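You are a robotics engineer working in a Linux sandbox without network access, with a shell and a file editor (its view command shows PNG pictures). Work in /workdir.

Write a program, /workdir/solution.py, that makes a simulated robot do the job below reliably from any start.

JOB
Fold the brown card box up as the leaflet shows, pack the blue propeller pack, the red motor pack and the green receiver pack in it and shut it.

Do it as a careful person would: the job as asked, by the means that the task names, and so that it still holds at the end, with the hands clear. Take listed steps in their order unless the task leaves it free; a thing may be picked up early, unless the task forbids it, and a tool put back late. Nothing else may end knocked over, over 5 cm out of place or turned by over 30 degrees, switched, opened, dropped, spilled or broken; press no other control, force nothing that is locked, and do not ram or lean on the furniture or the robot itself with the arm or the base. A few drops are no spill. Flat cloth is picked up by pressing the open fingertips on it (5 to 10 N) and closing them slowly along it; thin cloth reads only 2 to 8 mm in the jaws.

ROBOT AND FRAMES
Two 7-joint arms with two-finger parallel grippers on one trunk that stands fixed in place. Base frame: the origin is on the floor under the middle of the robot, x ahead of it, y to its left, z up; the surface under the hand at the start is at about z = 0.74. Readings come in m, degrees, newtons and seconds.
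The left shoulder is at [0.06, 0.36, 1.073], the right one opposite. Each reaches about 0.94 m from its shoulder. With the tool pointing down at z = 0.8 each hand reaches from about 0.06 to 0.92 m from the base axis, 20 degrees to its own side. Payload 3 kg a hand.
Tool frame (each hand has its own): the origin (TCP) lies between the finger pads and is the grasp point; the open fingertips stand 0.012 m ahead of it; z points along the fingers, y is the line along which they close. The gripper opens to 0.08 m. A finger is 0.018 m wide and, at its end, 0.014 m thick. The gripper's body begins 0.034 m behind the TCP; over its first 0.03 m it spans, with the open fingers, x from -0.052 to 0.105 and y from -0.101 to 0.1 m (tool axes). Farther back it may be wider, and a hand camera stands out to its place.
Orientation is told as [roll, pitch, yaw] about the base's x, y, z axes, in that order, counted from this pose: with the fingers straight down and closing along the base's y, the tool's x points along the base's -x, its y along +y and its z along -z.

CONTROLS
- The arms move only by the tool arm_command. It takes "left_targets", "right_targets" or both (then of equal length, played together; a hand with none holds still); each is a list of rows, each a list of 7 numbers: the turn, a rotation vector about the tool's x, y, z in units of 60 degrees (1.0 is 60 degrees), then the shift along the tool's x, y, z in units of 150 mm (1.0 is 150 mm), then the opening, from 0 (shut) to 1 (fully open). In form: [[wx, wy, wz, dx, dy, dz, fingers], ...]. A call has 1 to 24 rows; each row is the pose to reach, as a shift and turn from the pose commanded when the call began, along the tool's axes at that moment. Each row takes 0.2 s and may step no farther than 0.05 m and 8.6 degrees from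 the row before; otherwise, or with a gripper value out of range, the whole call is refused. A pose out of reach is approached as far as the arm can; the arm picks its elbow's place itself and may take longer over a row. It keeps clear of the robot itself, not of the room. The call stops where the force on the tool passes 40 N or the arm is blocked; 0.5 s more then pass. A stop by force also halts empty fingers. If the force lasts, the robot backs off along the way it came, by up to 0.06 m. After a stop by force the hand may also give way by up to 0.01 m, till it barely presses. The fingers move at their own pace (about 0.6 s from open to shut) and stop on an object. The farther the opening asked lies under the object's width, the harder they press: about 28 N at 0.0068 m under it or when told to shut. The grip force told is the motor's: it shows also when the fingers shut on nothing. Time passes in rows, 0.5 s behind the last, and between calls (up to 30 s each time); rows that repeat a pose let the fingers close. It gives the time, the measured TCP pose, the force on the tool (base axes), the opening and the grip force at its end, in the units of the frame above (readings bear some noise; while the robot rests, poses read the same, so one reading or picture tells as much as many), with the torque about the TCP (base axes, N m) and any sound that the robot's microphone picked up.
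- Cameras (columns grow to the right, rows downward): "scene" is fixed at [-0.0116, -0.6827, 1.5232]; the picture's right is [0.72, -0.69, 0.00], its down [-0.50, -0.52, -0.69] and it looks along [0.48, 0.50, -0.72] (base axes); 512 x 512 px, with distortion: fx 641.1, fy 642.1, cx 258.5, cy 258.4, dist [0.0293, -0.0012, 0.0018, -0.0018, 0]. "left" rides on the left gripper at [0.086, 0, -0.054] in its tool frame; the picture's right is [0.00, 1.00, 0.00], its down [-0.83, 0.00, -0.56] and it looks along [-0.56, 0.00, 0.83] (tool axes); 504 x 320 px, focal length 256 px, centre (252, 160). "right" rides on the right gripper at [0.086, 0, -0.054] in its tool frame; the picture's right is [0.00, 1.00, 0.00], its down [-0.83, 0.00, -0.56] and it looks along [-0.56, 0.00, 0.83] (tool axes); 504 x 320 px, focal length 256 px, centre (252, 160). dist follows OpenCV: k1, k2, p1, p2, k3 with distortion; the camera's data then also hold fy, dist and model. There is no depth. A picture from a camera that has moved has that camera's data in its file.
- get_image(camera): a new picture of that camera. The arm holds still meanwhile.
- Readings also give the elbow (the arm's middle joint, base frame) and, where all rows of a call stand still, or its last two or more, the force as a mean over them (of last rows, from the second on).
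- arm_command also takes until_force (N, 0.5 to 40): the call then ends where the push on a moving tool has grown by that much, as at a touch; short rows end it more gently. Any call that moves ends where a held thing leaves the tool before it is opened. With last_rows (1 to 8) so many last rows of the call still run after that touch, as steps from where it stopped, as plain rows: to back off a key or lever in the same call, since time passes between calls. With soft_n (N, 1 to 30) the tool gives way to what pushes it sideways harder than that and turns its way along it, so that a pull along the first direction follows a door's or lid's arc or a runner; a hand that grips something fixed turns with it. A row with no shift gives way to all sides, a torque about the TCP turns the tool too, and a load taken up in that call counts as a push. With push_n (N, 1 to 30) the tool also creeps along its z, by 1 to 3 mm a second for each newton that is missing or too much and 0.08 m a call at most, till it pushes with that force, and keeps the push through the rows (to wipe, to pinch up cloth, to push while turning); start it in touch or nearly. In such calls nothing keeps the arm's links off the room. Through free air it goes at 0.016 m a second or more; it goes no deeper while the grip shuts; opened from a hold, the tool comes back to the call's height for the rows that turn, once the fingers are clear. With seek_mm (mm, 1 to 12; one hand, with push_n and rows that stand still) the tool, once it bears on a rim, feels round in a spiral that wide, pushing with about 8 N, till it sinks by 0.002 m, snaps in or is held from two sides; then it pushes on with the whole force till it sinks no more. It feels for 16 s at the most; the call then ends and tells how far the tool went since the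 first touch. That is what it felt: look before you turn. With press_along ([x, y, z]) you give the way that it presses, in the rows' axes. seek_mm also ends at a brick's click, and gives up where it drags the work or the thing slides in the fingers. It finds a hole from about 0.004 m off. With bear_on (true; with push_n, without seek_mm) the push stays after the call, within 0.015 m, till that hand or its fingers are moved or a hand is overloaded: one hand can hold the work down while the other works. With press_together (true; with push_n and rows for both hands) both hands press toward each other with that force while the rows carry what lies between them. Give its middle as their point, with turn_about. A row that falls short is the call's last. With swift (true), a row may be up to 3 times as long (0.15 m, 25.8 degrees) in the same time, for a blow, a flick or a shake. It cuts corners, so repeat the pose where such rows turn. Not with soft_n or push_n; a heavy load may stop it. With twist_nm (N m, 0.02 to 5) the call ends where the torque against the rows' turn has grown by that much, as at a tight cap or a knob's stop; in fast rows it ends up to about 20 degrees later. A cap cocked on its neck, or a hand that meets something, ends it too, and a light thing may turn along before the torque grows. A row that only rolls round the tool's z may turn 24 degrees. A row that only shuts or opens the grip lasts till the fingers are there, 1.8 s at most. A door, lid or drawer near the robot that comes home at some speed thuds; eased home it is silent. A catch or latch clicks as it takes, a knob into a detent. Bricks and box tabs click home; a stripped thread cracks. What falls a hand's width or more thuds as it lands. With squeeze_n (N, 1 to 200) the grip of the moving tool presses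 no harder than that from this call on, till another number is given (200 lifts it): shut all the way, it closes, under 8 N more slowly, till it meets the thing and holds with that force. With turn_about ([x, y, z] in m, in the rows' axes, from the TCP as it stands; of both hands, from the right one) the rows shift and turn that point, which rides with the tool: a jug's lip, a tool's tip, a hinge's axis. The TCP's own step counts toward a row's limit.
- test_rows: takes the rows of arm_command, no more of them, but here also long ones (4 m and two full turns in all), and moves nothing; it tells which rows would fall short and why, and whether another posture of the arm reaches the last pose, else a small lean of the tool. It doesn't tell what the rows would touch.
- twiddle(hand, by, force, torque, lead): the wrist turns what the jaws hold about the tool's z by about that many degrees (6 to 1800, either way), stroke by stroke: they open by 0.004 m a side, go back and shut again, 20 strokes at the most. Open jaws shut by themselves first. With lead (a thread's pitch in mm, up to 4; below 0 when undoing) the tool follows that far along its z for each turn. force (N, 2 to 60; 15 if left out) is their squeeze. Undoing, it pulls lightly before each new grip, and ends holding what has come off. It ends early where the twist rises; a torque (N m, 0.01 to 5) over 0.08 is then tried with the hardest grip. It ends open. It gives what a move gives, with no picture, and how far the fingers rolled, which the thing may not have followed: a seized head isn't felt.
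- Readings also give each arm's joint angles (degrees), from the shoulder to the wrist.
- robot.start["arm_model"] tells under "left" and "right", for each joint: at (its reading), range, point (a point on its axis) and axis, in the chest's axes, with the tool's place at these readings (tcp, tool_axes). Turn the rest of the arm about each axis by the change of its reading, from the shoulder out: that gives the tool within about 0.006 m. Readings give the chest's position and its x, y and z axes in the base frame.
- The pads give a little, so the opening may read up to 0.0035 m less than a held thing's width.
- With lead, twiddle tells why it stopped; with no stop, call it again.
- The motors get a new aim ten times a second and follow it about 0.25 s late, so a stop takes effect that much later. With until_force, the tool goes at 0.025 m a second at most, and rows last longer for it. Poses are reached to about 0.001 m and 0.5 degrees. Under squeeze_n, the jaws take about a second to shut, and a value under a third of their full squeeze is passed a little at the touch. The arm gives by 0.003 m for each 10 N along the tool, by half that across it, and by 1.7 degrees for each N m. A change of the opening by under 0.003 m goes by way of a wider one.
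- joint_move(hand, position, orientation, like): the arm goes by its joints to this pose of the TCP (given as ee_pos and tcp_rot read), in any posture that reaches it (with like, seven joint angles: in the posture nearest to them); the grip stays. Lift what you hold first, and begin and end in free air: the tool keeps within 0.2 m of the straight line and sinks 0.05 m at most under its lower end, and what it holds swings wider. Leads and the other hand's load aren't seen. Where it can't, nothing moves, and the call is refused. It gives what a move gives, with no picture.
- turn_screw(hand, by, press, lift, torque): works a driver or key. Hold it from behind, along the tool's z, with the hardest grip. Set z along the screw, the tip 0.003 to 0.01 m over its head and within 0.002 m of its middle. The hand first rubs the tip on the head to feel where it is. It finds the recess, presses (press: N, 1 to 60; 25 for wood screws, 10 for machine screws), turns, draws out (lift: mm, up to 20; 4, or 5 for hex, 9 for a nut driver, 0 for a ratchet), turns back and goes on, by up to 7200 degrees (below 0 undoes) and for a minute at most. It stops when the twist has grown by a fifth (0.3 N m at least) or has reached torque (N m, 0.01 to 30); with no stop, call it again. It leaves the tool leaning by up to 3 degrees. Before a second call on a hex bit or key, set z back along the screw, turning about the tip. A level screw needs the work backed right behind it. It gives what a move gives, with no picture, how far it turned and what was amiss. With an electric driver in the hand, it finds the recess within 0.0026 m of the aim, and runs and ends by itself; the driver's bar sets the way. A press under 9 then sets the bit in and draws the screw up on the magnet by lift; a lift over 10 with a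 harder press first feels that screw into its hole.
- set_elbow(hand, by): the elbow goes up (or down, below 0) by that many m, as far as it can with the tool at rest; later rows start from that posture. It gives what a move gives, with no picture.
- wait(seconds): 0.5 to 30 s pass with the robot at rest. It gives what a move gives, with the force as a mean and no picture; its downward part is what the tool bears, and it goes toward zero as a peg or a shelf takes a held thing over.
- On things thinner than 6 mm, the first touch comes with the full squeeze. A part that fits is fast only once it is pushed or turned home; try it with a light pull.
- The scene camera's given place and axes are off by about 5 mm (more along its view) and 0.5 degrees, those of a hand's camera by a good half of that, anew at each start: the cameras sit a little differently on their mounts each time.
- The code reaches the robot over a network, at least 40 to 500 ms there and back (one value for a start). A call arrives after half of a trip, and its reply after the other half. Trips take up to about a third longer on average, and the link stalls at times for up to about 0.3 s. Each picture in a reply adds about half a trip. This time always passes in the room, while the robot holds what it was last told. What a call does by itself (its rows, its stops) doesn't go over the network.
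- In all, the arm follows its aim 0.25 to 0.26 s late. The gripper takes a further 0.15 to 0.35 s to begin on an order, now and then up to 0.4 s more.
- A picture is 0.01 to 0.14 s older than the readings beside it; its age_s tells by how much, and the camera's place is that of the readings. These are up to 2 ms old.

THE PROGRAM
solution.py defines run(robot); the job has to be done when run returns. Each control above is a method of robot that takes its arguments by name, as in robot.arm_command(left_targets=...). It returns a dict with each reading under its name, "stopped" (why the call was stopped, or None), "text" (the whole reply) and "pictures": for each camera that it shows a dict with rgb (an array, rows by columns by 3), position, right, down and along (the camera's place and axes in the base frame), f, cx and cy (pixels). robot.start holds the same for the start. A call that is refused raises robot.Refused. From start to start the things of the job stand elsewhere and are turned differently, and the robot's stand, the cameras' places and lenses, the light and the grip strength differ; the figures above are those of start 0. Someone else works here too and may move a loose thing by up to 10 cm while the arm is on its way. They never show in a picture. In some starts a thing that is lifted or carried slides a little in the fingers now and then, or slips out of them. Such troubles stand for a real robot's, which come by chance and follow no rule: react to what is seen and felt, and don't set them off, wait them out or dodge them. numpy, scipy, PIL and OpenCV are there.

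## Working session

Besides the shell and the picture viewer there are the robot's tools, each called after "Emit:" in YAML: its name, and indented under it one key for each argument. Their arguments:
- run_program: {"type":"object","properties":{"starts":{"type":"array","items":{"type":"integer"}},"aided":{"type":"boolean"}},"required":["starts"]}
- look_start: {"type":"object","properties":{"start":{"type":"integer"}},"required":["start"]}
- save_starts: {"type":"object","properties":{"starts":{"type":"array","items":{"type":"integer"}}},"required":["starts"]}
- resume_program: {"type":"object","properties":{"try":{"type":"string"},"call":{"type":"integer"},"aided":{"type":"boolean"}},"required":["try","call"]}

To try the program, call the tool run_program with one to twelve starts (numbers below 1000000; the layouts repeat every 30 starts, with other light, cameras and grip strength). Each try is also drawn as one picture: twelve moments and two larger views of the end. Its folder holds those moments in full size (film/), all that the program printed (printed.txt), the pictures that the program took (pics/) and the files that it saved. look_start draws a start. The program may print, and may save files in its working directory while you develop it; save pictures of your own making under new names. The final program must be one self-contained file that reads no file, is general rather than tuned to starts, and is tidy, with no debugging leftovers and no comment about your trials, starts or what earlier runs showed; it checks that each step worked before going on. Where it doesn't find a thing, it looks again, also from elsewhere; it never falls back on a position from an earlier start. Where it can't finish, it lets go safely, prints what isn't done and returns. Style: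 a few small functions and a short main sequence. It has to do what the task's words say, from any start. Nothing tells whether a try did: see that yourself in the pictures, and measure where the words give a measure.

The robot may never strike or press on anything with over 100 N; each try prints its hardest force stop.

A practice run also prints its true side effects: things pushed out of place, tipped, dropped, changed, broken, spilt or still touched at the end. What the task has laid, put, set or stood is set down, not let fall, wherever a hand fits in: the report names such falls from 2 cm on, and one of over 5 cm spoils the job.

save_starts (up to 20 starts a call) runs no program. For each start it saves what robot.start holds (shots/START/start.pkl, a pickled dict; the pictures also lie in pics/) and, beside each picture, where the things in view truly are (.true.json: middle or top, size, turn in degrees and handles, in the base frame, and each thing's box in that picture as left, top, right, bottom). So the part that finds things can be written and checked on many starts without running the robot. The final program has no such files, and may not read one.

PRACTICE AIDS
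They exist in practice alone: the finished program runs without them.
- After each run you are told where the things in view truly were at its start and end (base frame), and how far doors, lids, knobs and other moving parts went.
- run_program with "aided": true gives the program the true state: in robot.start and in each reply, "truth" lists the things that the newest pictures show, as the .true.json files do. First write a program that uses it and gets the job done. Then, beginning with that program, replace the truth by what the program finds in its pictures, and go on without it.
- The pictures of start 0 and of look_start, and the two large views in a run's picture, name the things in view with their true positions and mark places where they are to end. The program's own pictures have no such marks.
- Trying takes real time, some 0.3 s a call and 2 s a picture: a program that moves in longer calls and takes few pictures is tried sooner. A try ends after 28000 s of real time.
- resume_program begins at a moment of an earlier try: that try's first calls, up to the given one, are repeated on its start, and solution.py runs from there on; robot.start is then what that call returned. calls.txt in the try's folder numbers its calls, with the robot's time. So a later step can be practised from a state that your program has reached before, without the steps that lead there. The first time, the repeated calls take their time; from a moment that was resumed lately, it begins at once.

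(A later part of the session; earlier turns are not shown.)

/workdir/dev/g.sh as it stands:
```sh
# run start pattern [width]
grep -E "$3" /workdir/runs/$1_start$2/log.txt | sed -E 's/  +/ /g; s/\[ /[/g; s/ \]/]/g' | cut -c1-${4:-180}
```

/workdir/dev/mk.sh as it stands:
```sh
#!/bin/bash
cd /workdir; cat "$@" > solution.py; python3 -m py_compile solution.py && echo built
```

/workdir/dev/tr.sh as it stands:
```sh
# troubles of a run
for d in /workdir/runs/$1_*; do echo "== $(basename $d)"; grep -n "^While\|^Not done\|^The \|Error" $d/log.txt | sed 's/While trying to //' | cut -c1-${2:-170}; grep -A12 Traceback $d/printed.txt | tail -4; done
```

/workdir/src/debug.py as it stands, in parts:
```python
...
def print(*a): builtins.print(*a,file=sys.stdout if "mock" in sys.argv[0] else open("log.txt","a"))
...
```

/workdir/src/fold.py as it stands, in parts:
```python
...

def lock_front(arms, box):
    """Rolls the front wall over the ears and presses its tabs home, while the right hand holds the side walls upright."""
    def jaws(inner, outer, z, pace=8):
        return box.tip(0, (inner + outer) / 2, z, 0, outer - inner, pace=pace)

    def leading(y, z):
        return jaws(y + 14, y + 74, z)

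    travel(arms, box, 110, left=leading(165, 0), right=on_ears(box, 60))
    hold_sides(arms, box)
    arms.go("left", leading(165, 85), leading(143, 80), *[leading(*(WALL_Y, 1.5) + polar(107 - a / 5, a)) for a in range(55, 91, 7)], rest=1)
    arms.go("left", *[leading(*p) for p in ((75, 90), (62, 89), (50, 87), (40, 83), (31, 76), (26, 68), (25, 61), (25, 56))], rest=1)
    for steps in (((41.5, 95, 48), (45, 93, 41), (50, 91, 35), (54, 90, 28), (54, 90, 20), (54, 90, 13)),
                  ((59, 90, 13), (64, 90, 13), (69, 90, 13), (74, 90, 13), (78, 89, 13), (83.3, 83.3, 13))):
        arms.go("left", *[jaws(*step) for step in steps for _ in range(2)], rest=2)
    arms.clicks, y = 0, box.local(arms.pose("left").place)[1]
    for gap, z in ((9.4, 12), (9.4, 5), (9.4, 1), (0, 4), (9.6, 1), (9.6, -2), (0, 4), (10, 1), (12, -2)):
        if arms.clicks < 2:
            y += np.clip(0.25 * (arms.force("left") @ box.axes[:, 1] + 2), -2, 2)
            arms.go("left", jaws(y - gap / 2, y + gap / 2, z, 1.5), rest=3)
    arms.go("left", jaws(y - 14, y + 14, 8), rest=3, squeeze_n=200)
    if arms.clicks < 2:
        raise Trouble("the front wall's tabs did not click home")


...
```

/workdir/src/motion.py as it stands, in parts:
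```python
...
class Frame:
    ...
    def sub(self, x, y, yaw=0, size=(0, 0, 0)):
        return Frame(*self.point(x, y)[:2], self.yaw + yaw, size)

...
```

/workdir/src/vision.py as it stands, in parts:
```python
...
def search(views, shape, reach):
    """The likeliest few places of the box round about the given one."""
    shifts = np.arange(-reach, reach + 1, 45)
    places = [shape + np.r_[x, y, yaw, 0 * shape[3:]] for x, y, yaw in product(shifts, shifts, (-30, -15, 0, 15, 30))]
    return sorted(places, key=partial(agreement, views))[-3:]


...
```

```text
truly, at the start (base frame, m): brown card box middle [0.412, -0.127, 0.741], turned -180.0 degrees; blue propeller pack middle [0.366, 0.161, 0.749], turned -96.0 degrees; brown card box inside top [0.412, -0.128, 0.743], turned -180.0 degrees; red motor pack middle [0.59, 0.17, 0.75], turned 139.0 degrees; green receiver pack middle [0.495, 0.113, 0.748], turned -55.0 degrees; box leaflet middle [0.65, -0.098, 0.873], turned -90.0 degrees; brown card box left side middle [0.509, -0.126, 0.741], turned to -0.0 degrees (shut 90.0, open 0.0); brown card box left back ear middle [0.51, -0.238, 0.741], turned to 0.0 degrees (shut 90.0, open 0.0); brown card box left front ear middle [0.508, -0.014, 0.741], turned to -0.0 degrees (shut 90.0, open 0.0); connector carton middle [0.683, -0.357, 1.24], turned -92.0 degrees; brown card box back wall middle [0.413, -0.239, 0.741], turned to -0.0 degrees (shut 90.0, open 0.0); brown card box front wall middle [0.411, -0.014, 0.741], turned to -0.0 degrees (shut 90.0, open 0.0); brown card box wall top middle [0.411, 0.014, 0.741], turned to -0.0 degrees (shut 90.0, open 0.0); brown card box inner wall middle [0.411, 0.043, 0.741], turned to 0.0 degrees (shut 90.0, open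 0.0); brown card box left lid wing middle [0.5, -0.349, 0.741], turned to 0.0 degrees (shut 90.0, open 0.0); brown card box right side middle [0.315, -0.127, 0.741], turned to -0.0 degrees (shut 90.0, open 0.0)
truly, at the end (base frame, m): brown card box middle [0.366, -0.077, 0.741], turned 178.0 degrees; blue propeller pack middle [0.534, 0.206, 0.749], turned -90.0 degrees; brown card box inside top [0.366, -0.078, 0.743], turned 178.0 degrees; red motor pack middle [0.59, 0.17, 0.75], turned 139.0 degrees; green receiver pack middle [0.603, 0.255, 0.748], turned -90.0 degrees; brown card box inner wall middle [0.37, 0.02, 0.799], turned to 57.5 degrees (shut 90.0, open 0.0); brown card box wall top middle [0.371, 0.043, 0.784], turned to 45.7 degrees (shut 90.0, open 0.0); brown card box left front ear middle [0.424, 0.007, 0.776], turned to 86.3 degrees (shut 90.0, open 0.0); brown card box front wall middle [0.37, 0.027, 0.761], turned to 49.1 degrees (shut 90.0, open 0.0); brown card box right front ear middle [0.315, 0.011, 0.776], turned to 85.9 degrees (shut 90.0, open 0.0); brown card box lid middle [0.358, -0.296, 0.742], turned to -0.1 degrees (shut 90.0, open 0.0); brown card box left side middle [0.447, -0.08, 0.765], turned to 67.4 degrees (shut 90.0, open 0.0); brown card box left lid wing middle [0.445, -0.302, 0.742], turned to 0.3 degrees (shut 90.0, open 0.0); brown card box left back ear middle [0.418, -0.164, 0.776], turned to 85.7 degrees (shut 90.0, open 0.0); brown card box back wall middle [0.362, -0.189, 0.742], turned to 0.1 degrees (shut 90.0, open 0.0); brown card box right side middle [0.285, -0.073, 0.765], turned to 67.8 degrees (shut 90.0, open 0.0)
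truly, parts that move: brown card box left side turns from 90 (shut) to 0 (open) degrees: -0 at the start, -0 to 125.8 on the way, 67.4 at the end; brown card box left back ear turns from 90 (shut) to 0 (open) degrees: 0 at the start, 0 to 166.4 on the way, 85.7 at the end; brown card box left front ear turns from 90 (shut) to 0 (open) degrees: -0 at the start, -0 to 166.4 on the way, 86.3 at the end; brown card box back wall turns from 90 (shut) to 0 (open) degrees: -0 at the start, -0.5 to 0.5 on the way, 0.1 at the end; brown card box front wall turns from 90 (shut) to 0 (open) degrees: -0 at the start, -0.5 to 93.6 on the way, 49.1 at the end; brown card box wall top turns from 90 (shut) to 0 (open) degrees: -0 at the start, -0.1 to 97.7 on the way, 45.7 at the end; brown card box inner wall turns from 90 (shut) to 0 (open) degrees: 0 at the start, 0 to 110.2 on the way, 57.5 at the end; brown card box left lid wing turns from 90 (shut) to 0 (open) degrees: 0 at the start, 0 to 0.3 on the way, 0.3 at the end
```

```bash
cd /workdir; bash dev/tr.sh 103 150
```

```text
== 103_start1
169:fold the front wall to 47 degrees: a move was stopped: out of reach
190:fold the front wall to 90 degrees: the front wall's tabs did not click home
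198:The job is not finished: could not fold the front wall to 90 degrees
== 103_start10
260:pack the green receiver pack: the green receiver pack is not in the fingers
275:pack the green receiver pack: the green receiver pack slipped out of the fingers
346:The box is folded, packed and shut.
== 103_start11
139:fold the front wall to 90 degrees: the front wall's tabs did not click home
147:The job is not finished: could not fold the front wall to 90 degrees
== 103_start12
225:fold the near wing to 90 degrees: a move was stopped: out of reach
233:fold the near wing to 90 degrees: a move was stopped: out of reach
240:fold the near wing to 19 degrees: a move was stopped: out of reach
247:fold the near wing to 90 degrees: a move was stopped: out of reach
256:The job is not finished: could not fold the near wing to 90 degrees
== 103_start13
259:fold the near wing to 90 degrees: a move was stopped: out of reach
267:fold the near wing to 90 degrees: a move was stopped: out of reach
275:fold the near wing to 90 degrees: a move was stopped: out of reach
284:The job is not finished: could not fold the near wing to 90 degrees
== 103_start14
297:The box is folded, packed and shut.
== 103_start15
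227:fold the front wall to 90 degrees: the front wall's tabs did not click home
235:The job is not finished: could not fold the front wall to 90 degrees
== 103_start16
159:fold the front wall to 47 degrees: a move was stopped: stopped in row 5 (right hand): the force on the tool passed its limit at 42 N (the readings
200:fold the front wall to 90 degrees: the front wall's tabs did not click home
208:The job is not finished: could not fold the front wall to 90 degrees
== 103_start2
144:fold the front wall to 90 degrees: the front wall's tabs did not click home
152:The job is not finished: could not fold the front wall to 90 degrees
== 103_start23
140:fold the front wall to 90 degrees: the front wall's tabs did not click home
218:fold the back wall to 12 degrees: a move was stopped: stopped in row 6 (left hand): the force on the tool passed its limit at 48 N (the readings a
227:fold the back wall to 12 degrees: a move was stopped: stopped in row 5 (left hand): the force on the tool passed its limit at 48 N (the readings a
236:fold the back wall to 12 degrees: a move was stopped: stopped in row 5 (left hand): the force on the tool passed its limit at 49 N (the readings a
244:The job is not finished: could not fold the back wall to 12 degrees
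== 103_start8
308:shut the lid: a move was stopped: stopped in row 7 (right hand): the force on the tool passed its limit at 55 N (the readings are from after the s
341:The job is not finished: could not shut the lid
== 103_start9
154:fold the front wall to 90 degrees: the front wall's tabs did not click home
162:The job is not finished: could not fold the front wall to 90 degrees
```

```bash
cd /workdir; for s in 11 2 14; do echo "== $s"; grep -E "raise_front|hold_sides|lock_front" runs/103_start$s/log.txt | sed -E 's/  +/ /g; s/\[ /[/g; s/ \]/]/g; s/ (nbe|fbe)=[0-9]+//g; s/lock_front/LF/; s/^\[[0-9]+\] //' | cut -c1-150; done
```

```text
== 11
raise_front:344 L[-0.2 154.7 64.5] g0.1/18 F[0 2 -1] rF[-2 -5 29] b[1 -1 0]0 fs=63 ns=65 FW=24 wt=40 iw=13 
raise_front:345 L[0.2 59.2 74.1] g0.1/18 F[1 1 3] rF[-2 -3 28] b[1 -1 0]0 fs=64 ns=65 FW=95 ffe=112 wt=36 nfe=112 iw=11 
raise_front:346 L[-0.2 183.8 109.5] g0.1/18 F[0 0 0] rF[0 -4 27] b[1 -1 0]0 fs=64 ns=65 FW=46 wt=19 iw=4 
hold_sides:357 R[0.8 -85.3 44.1] g23.2/0 F[-2 0 12] b[0 0 0]-0 fs=92 ns=92 FW=46 wt=19 iw=4 
LF:373 L[-0.7 130.3 90.2] g60.0/0 F[0 1 1] rF[-2 -1 12] b[0 0 0]-0 fs=92 ns=92 FW=78 wt=24 iw=5 
LF:374 L[0.5 68.8 56.] g59.9/0 F[0 1 3] rF[-3 0 12] b[0 0 0]-0 fs=92 ns=92 FW=90 wt=68 iw=23 
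LF:377 L[0.2 72.5 12.8] g36.6/1 F[0 -1 2] rF[-2 0 12] b[0 0 0]-0 fs=92 ns=92 FW=89 wt=98 iw=52 
LF:377 L[0.4 83.2 13.5] g15.2/16 F[-1 -1 4] rF[0 0 11] b[1 3 0]-0 fs=92 ns=92 FW=89 wt=74 iw=98 
LF:382 L[0.4 83.3 13.5] g14.8/15 F[-1 1 5] rF[0 0 11] b[1 3 0]-0 fs=92 ns=92 FW=89 wt=73 iw=99 
LF:382 L[0.9 83.5 12.] g14.3/15 F[-4 1 19] rF[1 0 11] b[1 3 0]-0 fs=92 ns=92 FW=90 wt=72 iw=100 
LF:382 L[1.8 83.8 9.6] g14.3/14 F[-3 1 23] rF[1 0 11] b[1 3 0]-0 fs=92 ns=92 FW=89 wt=72 iw=102 
LF:382 L[1.8 84.3 9.7] g13.5/24 F[-1 0 16] rF[0 -1 11] b[1 3 0]-0 fs=92 ns=92 FW=89 wt=71 iw=104 
LF:382 L[1.8 84.7 9.6] g13.0/10 F[-4 0 24] rF[1 0 11] b[1 3 0]-0 fs=92 ns=92 FW=90 wt=70 iw=105 
LF:382 L[2. 84.7 9.6] g12.9/9 F[-4 0 30] rF[1 0 11] b[1 3 0]-0 fs=92 ns=92 FW=90 wt=70 iw=105 
LF:382 L[2. 85.6 9.7] g10.4/24 F[-1 -4 15] rF[0 0 11] b[1 3 0]-0 fs=92 ns=92 FW=90 wt=70 iw=108 
LF:382 L[2.1 85.7 9.7] g10.4/1 F[-3 0 21] rF[0 0 11] b[1 3 0]-0 fs=92 ns=92 FW=90 wt=70 iw=109 
LF:382 L[2.3 85.5 9.6] g12.3/0 F[-5 1 29] rF[1 0 10] b[1 3 0]-0 fs=92 ns=92 FW=90 wt=70 iw=108 
LF:383 L[1.8 86.4 9.8] g28.5/0 F[1 -3 7] rF[0 -1 11] b[1 3 0]-0 fs=92 ns=92 FW=90 wt=70 iw=108 
== 2
raise_front:344 L[-0.4 155.1 63.1] g0.0/21 F[0 2 0] rF[-2 -3 28] b[1 0 0]0 fs=64 FW=22 wt=44 ns=64 iw=11 
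raise_front:345 L[-1.4 59.7 74.8] g0.0/21 F[0 1 1] rF[-3 -3 28] b[1 0 0]0 fs=64 ffe=112 FW=96 wt=37 ns=65 iw=8 nfe=112 
raise_front:346 L[-0.9 184.6 108.8] g0.0/21 F[0 -1 0] rF[-2 -3 28] b[1 0 0]0 fs=64 FW=47 wt=21 ns=65 iw=2 
hold_sides:357 R[-2.2 -83.9 44.5] g24.8/0 F[-5 0 21] b[0 -1 -1]0 fs=92 FW=47 wt=21 ns=92 iw=1 
LF:373 L[-0.8 131.7 90.] g60.0/0 F[0 0 0] rF[-4 -1 20] b[1 -1 -1]0 fs=92 FW=78 wt=25 ns=92 iw=2 
LF:374 L[-0.9 69.7 55.6] g59.6/0 F[1 1 3] rF[-3 0 20] b[1 -1 -1]0 fs=92 FW=90 wt=68 ns=92 iw=23 
LF:377 L[-1.2 73. 13.1] g35.8/0 F[0 -1 2] rF[-3 -1 20] b[1 -1 -1]0 fs=92 FW=88 wt=83 ns=92 iw=68 
LF:377 L[-0.9 84.2 11.9] g9.1/26 F[1 -1 0] rF[-1 0 18] b[1 1 -1]0 fs=92 FW=90 wt=70 ns=92 iw=110 
LF:382 L[-0.1 85.1 10.3] g10.4/4 F[-1 -2 0] rF[0 0 18] b[1 2 -1]0 fs=92 FW=90 wt=69 ns=92 iw=109 
LF:382 L[0.1 85.2 9.7] g10.3/4 F[-4 3 15] rF[1 0 17] b[1 2 -1]0 fs=92 FW=90 wt=69 ns=92 iw=109 
LF:382 L[0.3 85.2 9.6] g10.3/4 F[-4 1 24] rF[1 0 17] b[1 2 -1]0 fs=92 FW=90 wt=70 ns=92 iw=109 
LF:382 L[0.4 85.8 9.6] g9.2/22 F[-2 -1 16] rF[1 0 17] b[1 2 -1]0 fs=92 FW=90 wt=70 ns=92 iw=110 
LF:382 L[0.5 85.2 9.5] g10.3/4 F[-5 1 23] rF[1 0 16] b[1 2 -1]0 fs=92 FW=90 wt=70 ns=92 iw=109 
LF:382 L[0.6 85.2 9.5] g10.3/4 F[-6 -1 28] rF[1 -1 16] b[1 2 -1]0 fs=92 FW=90 wt=70 ns=92 iw=109 
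LF:382 L[0.8 85.9 10.] g9.1/22 F[-1 -6 12] rF[1 0 16] b[1 2 -1]0 fs=92 FW=90 wt=70 ns=92 iw=110 
LF:382 L[0.9 83.9 10.] g13.1/12 F[-3 -3 20] rF[1 -1 16] b[1 2 -1]0 fs=92 FW=90 wt=71 ns=92 iw=104 
LF:382 L[1. 83.9 10.] g13.7/4 F[-5 -1 28] rF[1 -1 16] b[1 2 -1]0 fs=92 FW=90 wt=71 ns=92 iw=104 
LF:383 L[0.3 86.1 10.1] g28.2/0 F[0 -3 7] rF[1 -1 16] b[1 3 -1]0 fs=92 FW=89 wt=71 ns=92 iw=104 
== 14
raise_front:344 L[-0. 153.9 65.3] g0.2/32 F[-1 3 1] rF[-1 -2 29] b[-1 -1 0]0 fs=62 ns=63 FW=26 wt=39 iw=10 
raise_front:345 L[0. 59.5 75.5] g0.2/32 F[2 0 2] rF[-1 -2 30] b[-1 -1 0]0 fs=62 ns=64 FW=97 ffe=114 wt=33 nfe=113 iw=8 
raise_front:346 L[0.2 184.7 110.5] g0.2/32 F[1 0 1] rF[-1 -1 29] b[-1 -1 0]0 fs=62 ns=63 FW=47 wt=18 iw=1 
hold_sides:357 R[1. -83.4 45.4] g22.5/0 F[-3 0 15] b[-1 -1 0]0 fs=89 ns=89 FW=47 wt=18 iw=1 
LF:373 L[-0.1 130.2 90.5] g59.7/0 F[0 1 0] rF[-3 0 15] b[0 -1 0]0 fs=89 ns=89 FW=80 wt=23 iw=3 
LF:374 L[0. 68.9 56.7] g59.8/0 F[0 -1 2] rF[-3 0 14] b[0 -1 0]0 fs=90 ns=90 FW=89 wt=79 iw=11 
LF:377 L[-0.2 71.3 14.2] g36.1/1 F[0 -2 2] rF[-2 0 13] b[0 -1 0]0 fs=90 ns=90 FW=88 wt=96 iw=51 
LF:377 L[-0. 82.8 14.8] g8.9/41 F[0 -1 4] rF[-1 0 14] b[0 -1 0]0 fs=90 ns=90 FW=90 wt=70 iw=110 
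LF:382 L[-0.3 84.6 11.8] g8.9/27 F[-1 2 2] rF[-1 0 14] b[1 2 0]0 fs=90 ns=90 FW=90 wt=70 iw=110 
LF:382 L[0.7 84.5 9.1] g9.5/3 F[-1 4 9] rF[0 0 13] b[1 2 0]0 fs=90 ns=90 FW=90 wt=80 iw=100 ['heard: click, click']
LF:383 L[0.2 83.8 9.] g27.9/0 F[1 1 2] rF[-1 0 13] b[1 2 0]0 fs=90 ns=90 FW=90 wt=80 iw=99 
```

```bash
cd /workdir; cat > dev/locks.py <<'E'
import re,glob,sys
for run in sys.argv[1:]:
  for d in sorted(glob.glob(f'runs/{run}_start*')):
    L=[l for l in open(d+'/log.txt') if ' lock_front:' in l or ' hold_sides:' in l]
    if not L: continue
    def A(l,k):
        m=re.search(r' '+k+r'=(-?\d+)',l); return m[1] if m else '-'
    H=[l for l in L if 'hold_sides' in l]; K=[l for l in L if 'lock_front' in l]
    o=d[5:].replace('start','')+' '
    if H: o+='R'+re.sub(r'\s+',' ',re.search(r' R(\[.*?\] g[\d.]+)',H[-1])[1])+' F'+re.search(r' F\[(.*?)\]',H[-1])[1].split()[2]+' b'+','.join(re.search(r' b\[(.*?)\]',H[-1])[1].split())+' '
    if len(K)>3: o+=f"s{A(K[3],'fs')}/{A(K[3],'ns')} e{A(K[3],'ffe')}/{A(K[3],'nfe')} "
    for l in K[2:-1]:
        g=re.search(r' L\[.*?\] g([\d.]+)',l)
        o+=f"{A(l,'wt')},{A(l,'iw')}g{g[1] if g else ''}"+'*'*l.count('click')+' '
    print(o[:200])
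E
python3 dev/locks.py 100 102 103
```

```text
100_15 s85/92 e136/93 64,20g59.8 
100_19 s88/88 e-/- 70,17g60.0 79,70g36.5 74,106g9.2 73,106g11.1 76,103g11.2 80,99g11.4** 
100_23 s86/87 e-/- 69,21g60.1 60,88g36.7 61,118g8.6 58,120g10.6 60,117g10.8 67,110g11.4 70,107g11.5 70,107g11.5 70,106g13.6 
100_27 s88/88 e-/- 73,17g59.9 81,68g36.2 75,105g9.1 75,105g10.6 79,100g10.5 80,99g10.5** 
100_3 s86/89 e-/- 68,21g60.0 52,84g41.0 30,109g37.1 17,132g29.8 58,120g10.7 60,116g11.6 65,112g10.8 79,100g25.5** 79,100g11.4 
100_6 s88/88 e-/- 76,17g59.8 82,66g36.2 74,106g9.0 73,106g10.8 80,99g10.4** 
100_9 s85/85 e-/- 49,41g59.9 37,105g36.8 27,122g30.3 23,126g30.1 22,127g29.7 46,125g14.7 53,121g12.7 57,118g12.3 75,95g17.0 
102_1 R[ -0.2 -83.7 45.3] g26.9 F33 b0,0,0 s89/92 e-/- 61,70g34.6 72,76g35.9 69,111g8.6 67,112g9.9 69,110g10.0 71,108g10.3 82,98g10.9** 
102_11 R[ 0.7 -81.3 46.2] g26.2 F21 b1,0,0 s89/92 e-/- 13,125g36.9 56,122g9.1 53,123g11.3 57,120g10.8 62,114g11.5 70,107g11.9 70,110g9.1 70,108g11.6 70,108g10.9 70,110g9.3 69,109g11.0 70,109g13.9 
102_13 R[ 2.5 -81.9 39.2] g30.4 F0 b21,0,0 
102_15 R[ 2.3 -84.4 45. ] g27.6 F25 b0,-1,0 s92/89 e-/- 93,56g35.7 70,110g8.9 70,108g11.4 70,108g11.2 70,107g11.3 70,107g11.3 73,107g9.2 73,107g9.2 83,96g10.1** 
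102_23 R[ 0.7 -84.6 45. ] g27.9 F27 b7,0,0 s88/92 e-/- 73,76g36.2 69,111g9.0 69,111g9.0 
102_27 R[ 2.7 -86.8 44.3] g28.6 F29 b1,0,0 s91/91 e-/- 98,49g36.4 72,108g9.4 78,102g10.3 81,99g10.2** 
102_4 R[ 2. -84.7 45. ] g26.8 F20 b1,-1,0 s89/91 e-/- 93,55g36.5 71,109g9.0 70,107g11.7 70,107g11.8 70,107g11.8 70,107g11.8 70,109g10.2 84,95g10.2** 
102_5 R[ 2.3 -83.8 45.2] g27.4 F21 b0,-1,-1 s89/91 e-/- 97,52g36.4 77,103g9.1 79,102g9.6 80,99g9.9** 
102_6 R[ 1.8 -85.4 44.6] g26.8 F26 b3,0,0 s88/91 e-/- 76,71g36.4 73,107g9.1 69,111g9.2 70,108g11.1 70,108g11.1 70,108g11.1 72,108g9.0 80,99g10.4** 
102_7 R[ -0.2 -85.6 44.5] g27.2 F28 b1,1,-1 s88/91 e-/- 70,78g36.2 68,112g8.8 64,115g10.4 69,110g10.5 69,109g10.5 69,109g10.5 74,106g9.1 74,106g9.1 82,98g10.2** 
102_8 R[ 1.7 -83.2 44.5] g28.0 F23 b5,0,0 s89/92 e-/- 8,129g36.8 -,139g33.8 -2,141g34.0 -4,142g33.5 -6,146g33.2 -4,146g31.9 -,145g30.2 7,142g27.9 7,142g27.8 9,142g27.2 15,139g24.9 20,137g23.5 
102_9 R[ 3.6 -84.8 44.4] g27.1 F20 b6,0,0 s89/90 e-/- 94,55g35.8 77,104g9.4 78,103g9.0 78,102g9.8 81,99g9.7** 
103_1 R[ -0.8 -81.7 43.6] g23.6 F29 b-1,-1,0 s92/92 e-/- 18,123g35.6 53,125g9.4 56,123g8.4 60,119g9.5 65,114g9.9 67,113g8.8 69,111g9.8 69,111g9.9 69,111g8.7 70,108g10.9 70,108g11.7 
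103_10 R[ 2.1 -84.7 43.6] g23.2 F16 b1,0,0 s92/91 e-/- 98,51g36.1 71,110g9.1 69,109g10.6 70,109g10.2 70,109g10.2 72,108g9.3 72,108g9.3 88,92g10.3** 
103_11 R[ 0.8 -85.3 44.1] g23.2 F12 b0,0,0 s92/92 e-/- 98,52g36.6 74,98g15.2 73,99g14.8 72,100g14.3 72,102g14.3 71,104g13.5 70,105g13.0 70,105g12.9 70,108g10.4 70,109g10.4 70,108g12.3 
103_12 R[ 1.2 -85.3 43.4] g22.6 F18 b1,0,0 s92/91 e-/- 98,50g36.8 80,100g9.2 80,99g10.0** 
103_13 R[ 1.3 -85.2 44.1] g22.6 F20 b0,0,0 s90/89 e-/- 94,55g35.0 69,111g9.2 69,111g9.2 70,110g9.9 71,108g10.1 72,107g10.1 73,107g9.0 87,93g10.2** 
103_14 R[ 1. -83.4 45.4] g22.5 F15 b-1,-1,0 s90/90 e-/- 96,51g36.1 70,110g8.9 70,110g8.9 80,100g9.5** 
103_15 R[ 1. -81.7 45.4] g22.9 F18 b1,-1,0 s92/92 e-/- 71,79g36.5 70,110g8.9 68,112g9.4 68,112g9.5 69,110g9.5 70,110g8.8 70,107g13.5 70,109g10.2 70,110g8.8 70,111g8.8 70,108g11.1 70,107g12.1 
103_16 R[ 0.5 -83.8 44.2] g23.2 F19 b0,0,0 s92/92 e-/- 98,50g35.9 70,110g9.0 69,109g10.1 69,109g10.1 70,109g10.1 70,110g8.9 70,108g10.9 70,108g10.8 70,110g8.9 70,109g11.0 70,108g12.0 
103_2 R[ -2.2 -83.9 44.5] g24.8 F21 b0,-1,-1 s92/92 e-/- 83,68g35.8 70,110g9.1 69,109g10.4 69,109g10.3 70,109g10.3 70,110g9.2 70,109g10.3 70,109g10.3 70,110g9.1 71,104g13.1 71,104g13.7 
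103_23 R[ 1.5 -84.5 43.6] g22.6 F17 b0,0,0 s92/88 e-/- 79,70g36.3 69,107g11.9 69,111g8.7 69,111g9.4 69,111g9.6 70,109g9.6 71,109g9.2 72,108g10.2 72,106g10.2 72,108g9.2 72,107g10.6 73,106g11.5 
103_8 R[ -0.3 -82.9 44.5] g23.1 F16 b-1,1,0 s91/92 e-/- 98,49g37.0 71,109g8.8 71,108g10.4 72,107g10.4 87,93g9.7** 
103_9 R[ -0.6 -84.7 44.9] g23.6 F17 b0,0,-1 s90/92 e-/- 95,53g36.2 70,110g9.0 69,109g10.3 69,109g10.3 70,109g10.4 70,110g9.1 70,109g10.7 70,109g10.2 70,110g9.0 70,109g10.3 70,108g12.5 
```

```bash
cd /workdir; ls; wc -l src/*; cat mk.sh; cat src/motion.py
```

```text
__pycache__
dev
mk.sh
old
parts.py
pics
runs
shots
solution.py
src
start0
   23 src/aided.py
   74 src/debug.py
  332 src/fold.py
  308 src/main.py
  155 src/motion.py
   43 src/scan.py
   12 src/t1.py
   13 src/t2.py
   21 src/t3.py
   21 src/t4.py
   31 src/t5.py
    8 src/t6.py
    2 src/t7.py
   14 src/t8.py
    9 src/t9.py
    8 src/tr.py
  321 src/vision.py
 1395 total
#!/bin/bash
cd /workdir/src; cat motion.py fold.py vision.py main.py debug.py "$@" > ../solution.py; python3 -m py_compile ../solution.py && echo built
"""Fold a card mailer box, pack three packs in it and shut it.

Lengths are in mm and angles in degrees.  The box's own frame has its origin on the table under the
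middle of the base, x across the box (away from the robot), y toward the front wall and z up.
"""
import re
from collections import Counter, namedtuple
from functools import partial
from itertools import product

import cv2
import numpy as np
from scipy.ndimage import gaussian_filter1d
from scipy.spatial.transform import Rotation

HANDS = ("left", "right")
DOWN = np.diag([-1.0, 1.0, -1.0])
TABLE, CLEAR = 740.0, 90.0
ARM_GIVE = np.array([0.15, 0.15, 0.3])
Pose = namedtuple("Pose", "place axes gap pace", defaults=[40.0])


class Trouble(Exception):
    """A step did not come out as it should."""


def vec(*values):
    return np.array(values, float)


def turn(axis, angle):
    return Rotation.from_euler(axis, angle, degrees=True).as_matrix()


def polar(radius, angle):
    return radius * vec(np.cos(np.radians(angle)), np.sin(np.radians(angle)))


# ---------------------------------------------------------------- arms

class Arms:
    """Moves the hands through poses given in the base frame."""

    def __init__(self, robot):
        self.robot, self.reading, self.clicks = robot, robot.start, 0
        self.aim = {hand: self.pose(hand) for hand in HANDS}

    def pose(self, hand):
        r = self.reading
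        return Pose(1000 * vec(*r[hand + "_ee_pos"]), turn("xyz", r[hand + "_tcp_rot"]) @ DOWN,
                    float(np.clip(1000 * r[hand + "_gripper_width"], 0, 80)))

    def force(self, hand):
        return vec(*self.reading.get(hand + "_mean force", self.reading[hand + "_ft_force"]))

    def look(self, camera):
        return self.robot.get_image(camera=camera)["pictures"][camera]

    def between(self, paths):
        """Cuts the hands' ways into rows, so that both hands reach each of their poses together."""
        last, rows = {hand: self.aim[hand] for hand in paths}, {hand: [] for hand in paths}
        for index in range(max(map(len, paths.values()))):
            goals = {hand: path[min(index, len(path) - 1)] for hand, path in paths.items()}
            spins = {h: Rotation.from_matrix(last[h].axes.T @ goal.axes).as_rotvec() for h, goal in goals.items()}
            count = max(max(1, np.linalg.norm(goal.place - last[h].place) / goal.pace, np.degrees(np.linalg.norm(spins[h])) / 8)
                        for h, goal in goals.items())
            for part in np.linspace(0, 1, int(np.ceil(count - 1e-6)) + 1)[1:]:
                for h, goal in goals.items():
                    rows[h].append(Pose(last[h].place + part * (goal.place - last[h].place),
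                                        last[h].axes @ Rotation.from_rotvec(part * spins[h]).as_matrix(), goal.gap))
            last = goals
        return rows

    def row(self, hand, pose):
        start = self.aim[hand]
        spin = np.degrees(Rotation.from_matrix(start.axes.T @ pose.axes).as_rotvec())
        return [*(spin / 60).tolist(), *(start.axes.T @ (pose.place - start.place) / 150).tolist(), pose.gap / 80]

    def play(self, paths, limits):
        """Sends one call of rows and tells why it was stopped, if it was."""
        rows = {hand + "_targets": [self.row(hand, pose) for pose in path] for hand, path in paths.items()}
        self.reading = self.robot.arm_command(**rows, **limits)
        self.aim.update({hand: path[-1] for hand, path in paths.items()})
        self.clicks += self.reading["text"].count("click")
        why = self.reading["stopped"] or ("out of reach" if "out of reach" in self.reading["text"] else None)
        for hand in HANDS:
            pose, aim, force = self.pose(hand), self.aim[hand], self.force(hand)
            if why or np.linalg.norm(force) < 1.8 < np.linalg.norm(pose.place - aim.place):
                self.aim[hand] = Pose(pose.place - pose.axes @ (ARM_GIVE * (force @ pose.axes)), pose.axes, aim.gap)
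        return why

    def move(self, rest=0, spare=2, **paths_and_limits):
        """Plays left=[poses] and right=[poses], each at its pace in mm a row, and tells why it was stopped, if it was.

        After a jolt that has passed, both hands take up their poses again and the move goes on.
        """
        limits = {k: v for k, v in paths_and_limits.items() if k not in HANDS}
        paths = self.between({h: p for h, p in paths_and_limits.items() if h in HANDS})
        paths = {h: p + p[-1:] * rest for h, p in paths.items()}
        for first in range(0, max(map(len, paths.values())), 24):
            before = {h: [self.aim[h]._replace(pace=3)] for h in HANDS}
            why = self.play({h: p[first:first + 24] for h, p in paths.items()}, limits)
            if why and spare and re.search(r"held thing left|limit at 4. N", why):
                row = re.search(r"row (\d+)", why)
                reached = first + max(0, int(row[1]) - 2) if row else first
                again = {h: [p[reached]._replace(pace=3), *p[reached + 1:]] for h, p in paths.items()}
                return self.move(spare=spare - 1, **{**before, **again}, **limits)
            if why:
                return why
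        return None

    def both(self, **paths_and_options):
        why = self.move(**paths_and_options)
        if why:
            raise Trouble(f"a move was stopped: {why}")

    def go(self, hand, *poses, **options):
        self.both(**{hand: poses}, **options)

    def shifted(self, hand, shift=(0, 0, 0), gap=None, pace=40):
        aim = self.aim[hand]
        return Pose(aim.place + shift, aim.axes, aim.gap if gap is None else gap, pace)

    def grip(self, hand, gap, squeeze=200):
        """Opens or shuts the fingers, waits till they are there or bear on something, and tells their opening."""
        for _ in range(3):
            self.go(hand, self.shifted(hand, gap=gap), rest=1, squeeze_n=squeeze)
            if abs(self.pose(hand).gap - gap) < 1.5 or (gap == 0 and self.reading[hand + "_gripper_force"] > 5):
                break
        return self.pose(hand).gap


class Frame:
    """A place and a turn on the table, with the size of what lies there; poses of the fingertips are told in it."""

    def __init__(self, x, y, yaw, size=(0, 0, 0)):
        self.origin, self.yaw, self.axes, self.size = vec(x, y, TABLE), yaw, turn("z", yaw), size

    def point(self, x, y, z=0.0):
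        return self.origin + self.axes @ (x, y, z)

    def local(self, points):
        return (points - self.origin) @ self.axes

    def sub(self, x, y, yaw=0, size=(0, 0, 0)):
        return Frame(*self.point(x, y)[:2], self.yaw + yaw, size)

    def toward(self, other, part):
        return Frame(*(self.origin + part * (other.origin - self.origin))[:2], self.yaw + part * (other.yaw - self.yaw))

    def tip(self, x, y, z, yaw=0, gap=0, lean=(0, 0), at=(0, 0), pace=40):
        """The pose that puts the point `at` of the fingertips' plane there; the wrist leans toward +x, +y."""
        axes = self.axes @ turn("y", lean[0]) @ turn("x", -lean[1]) @ turn("z", yaw) @ DOWN
        return Pose(self.point(x, y, z) - axes @ (*at, 12), axes, gap, pace)
```

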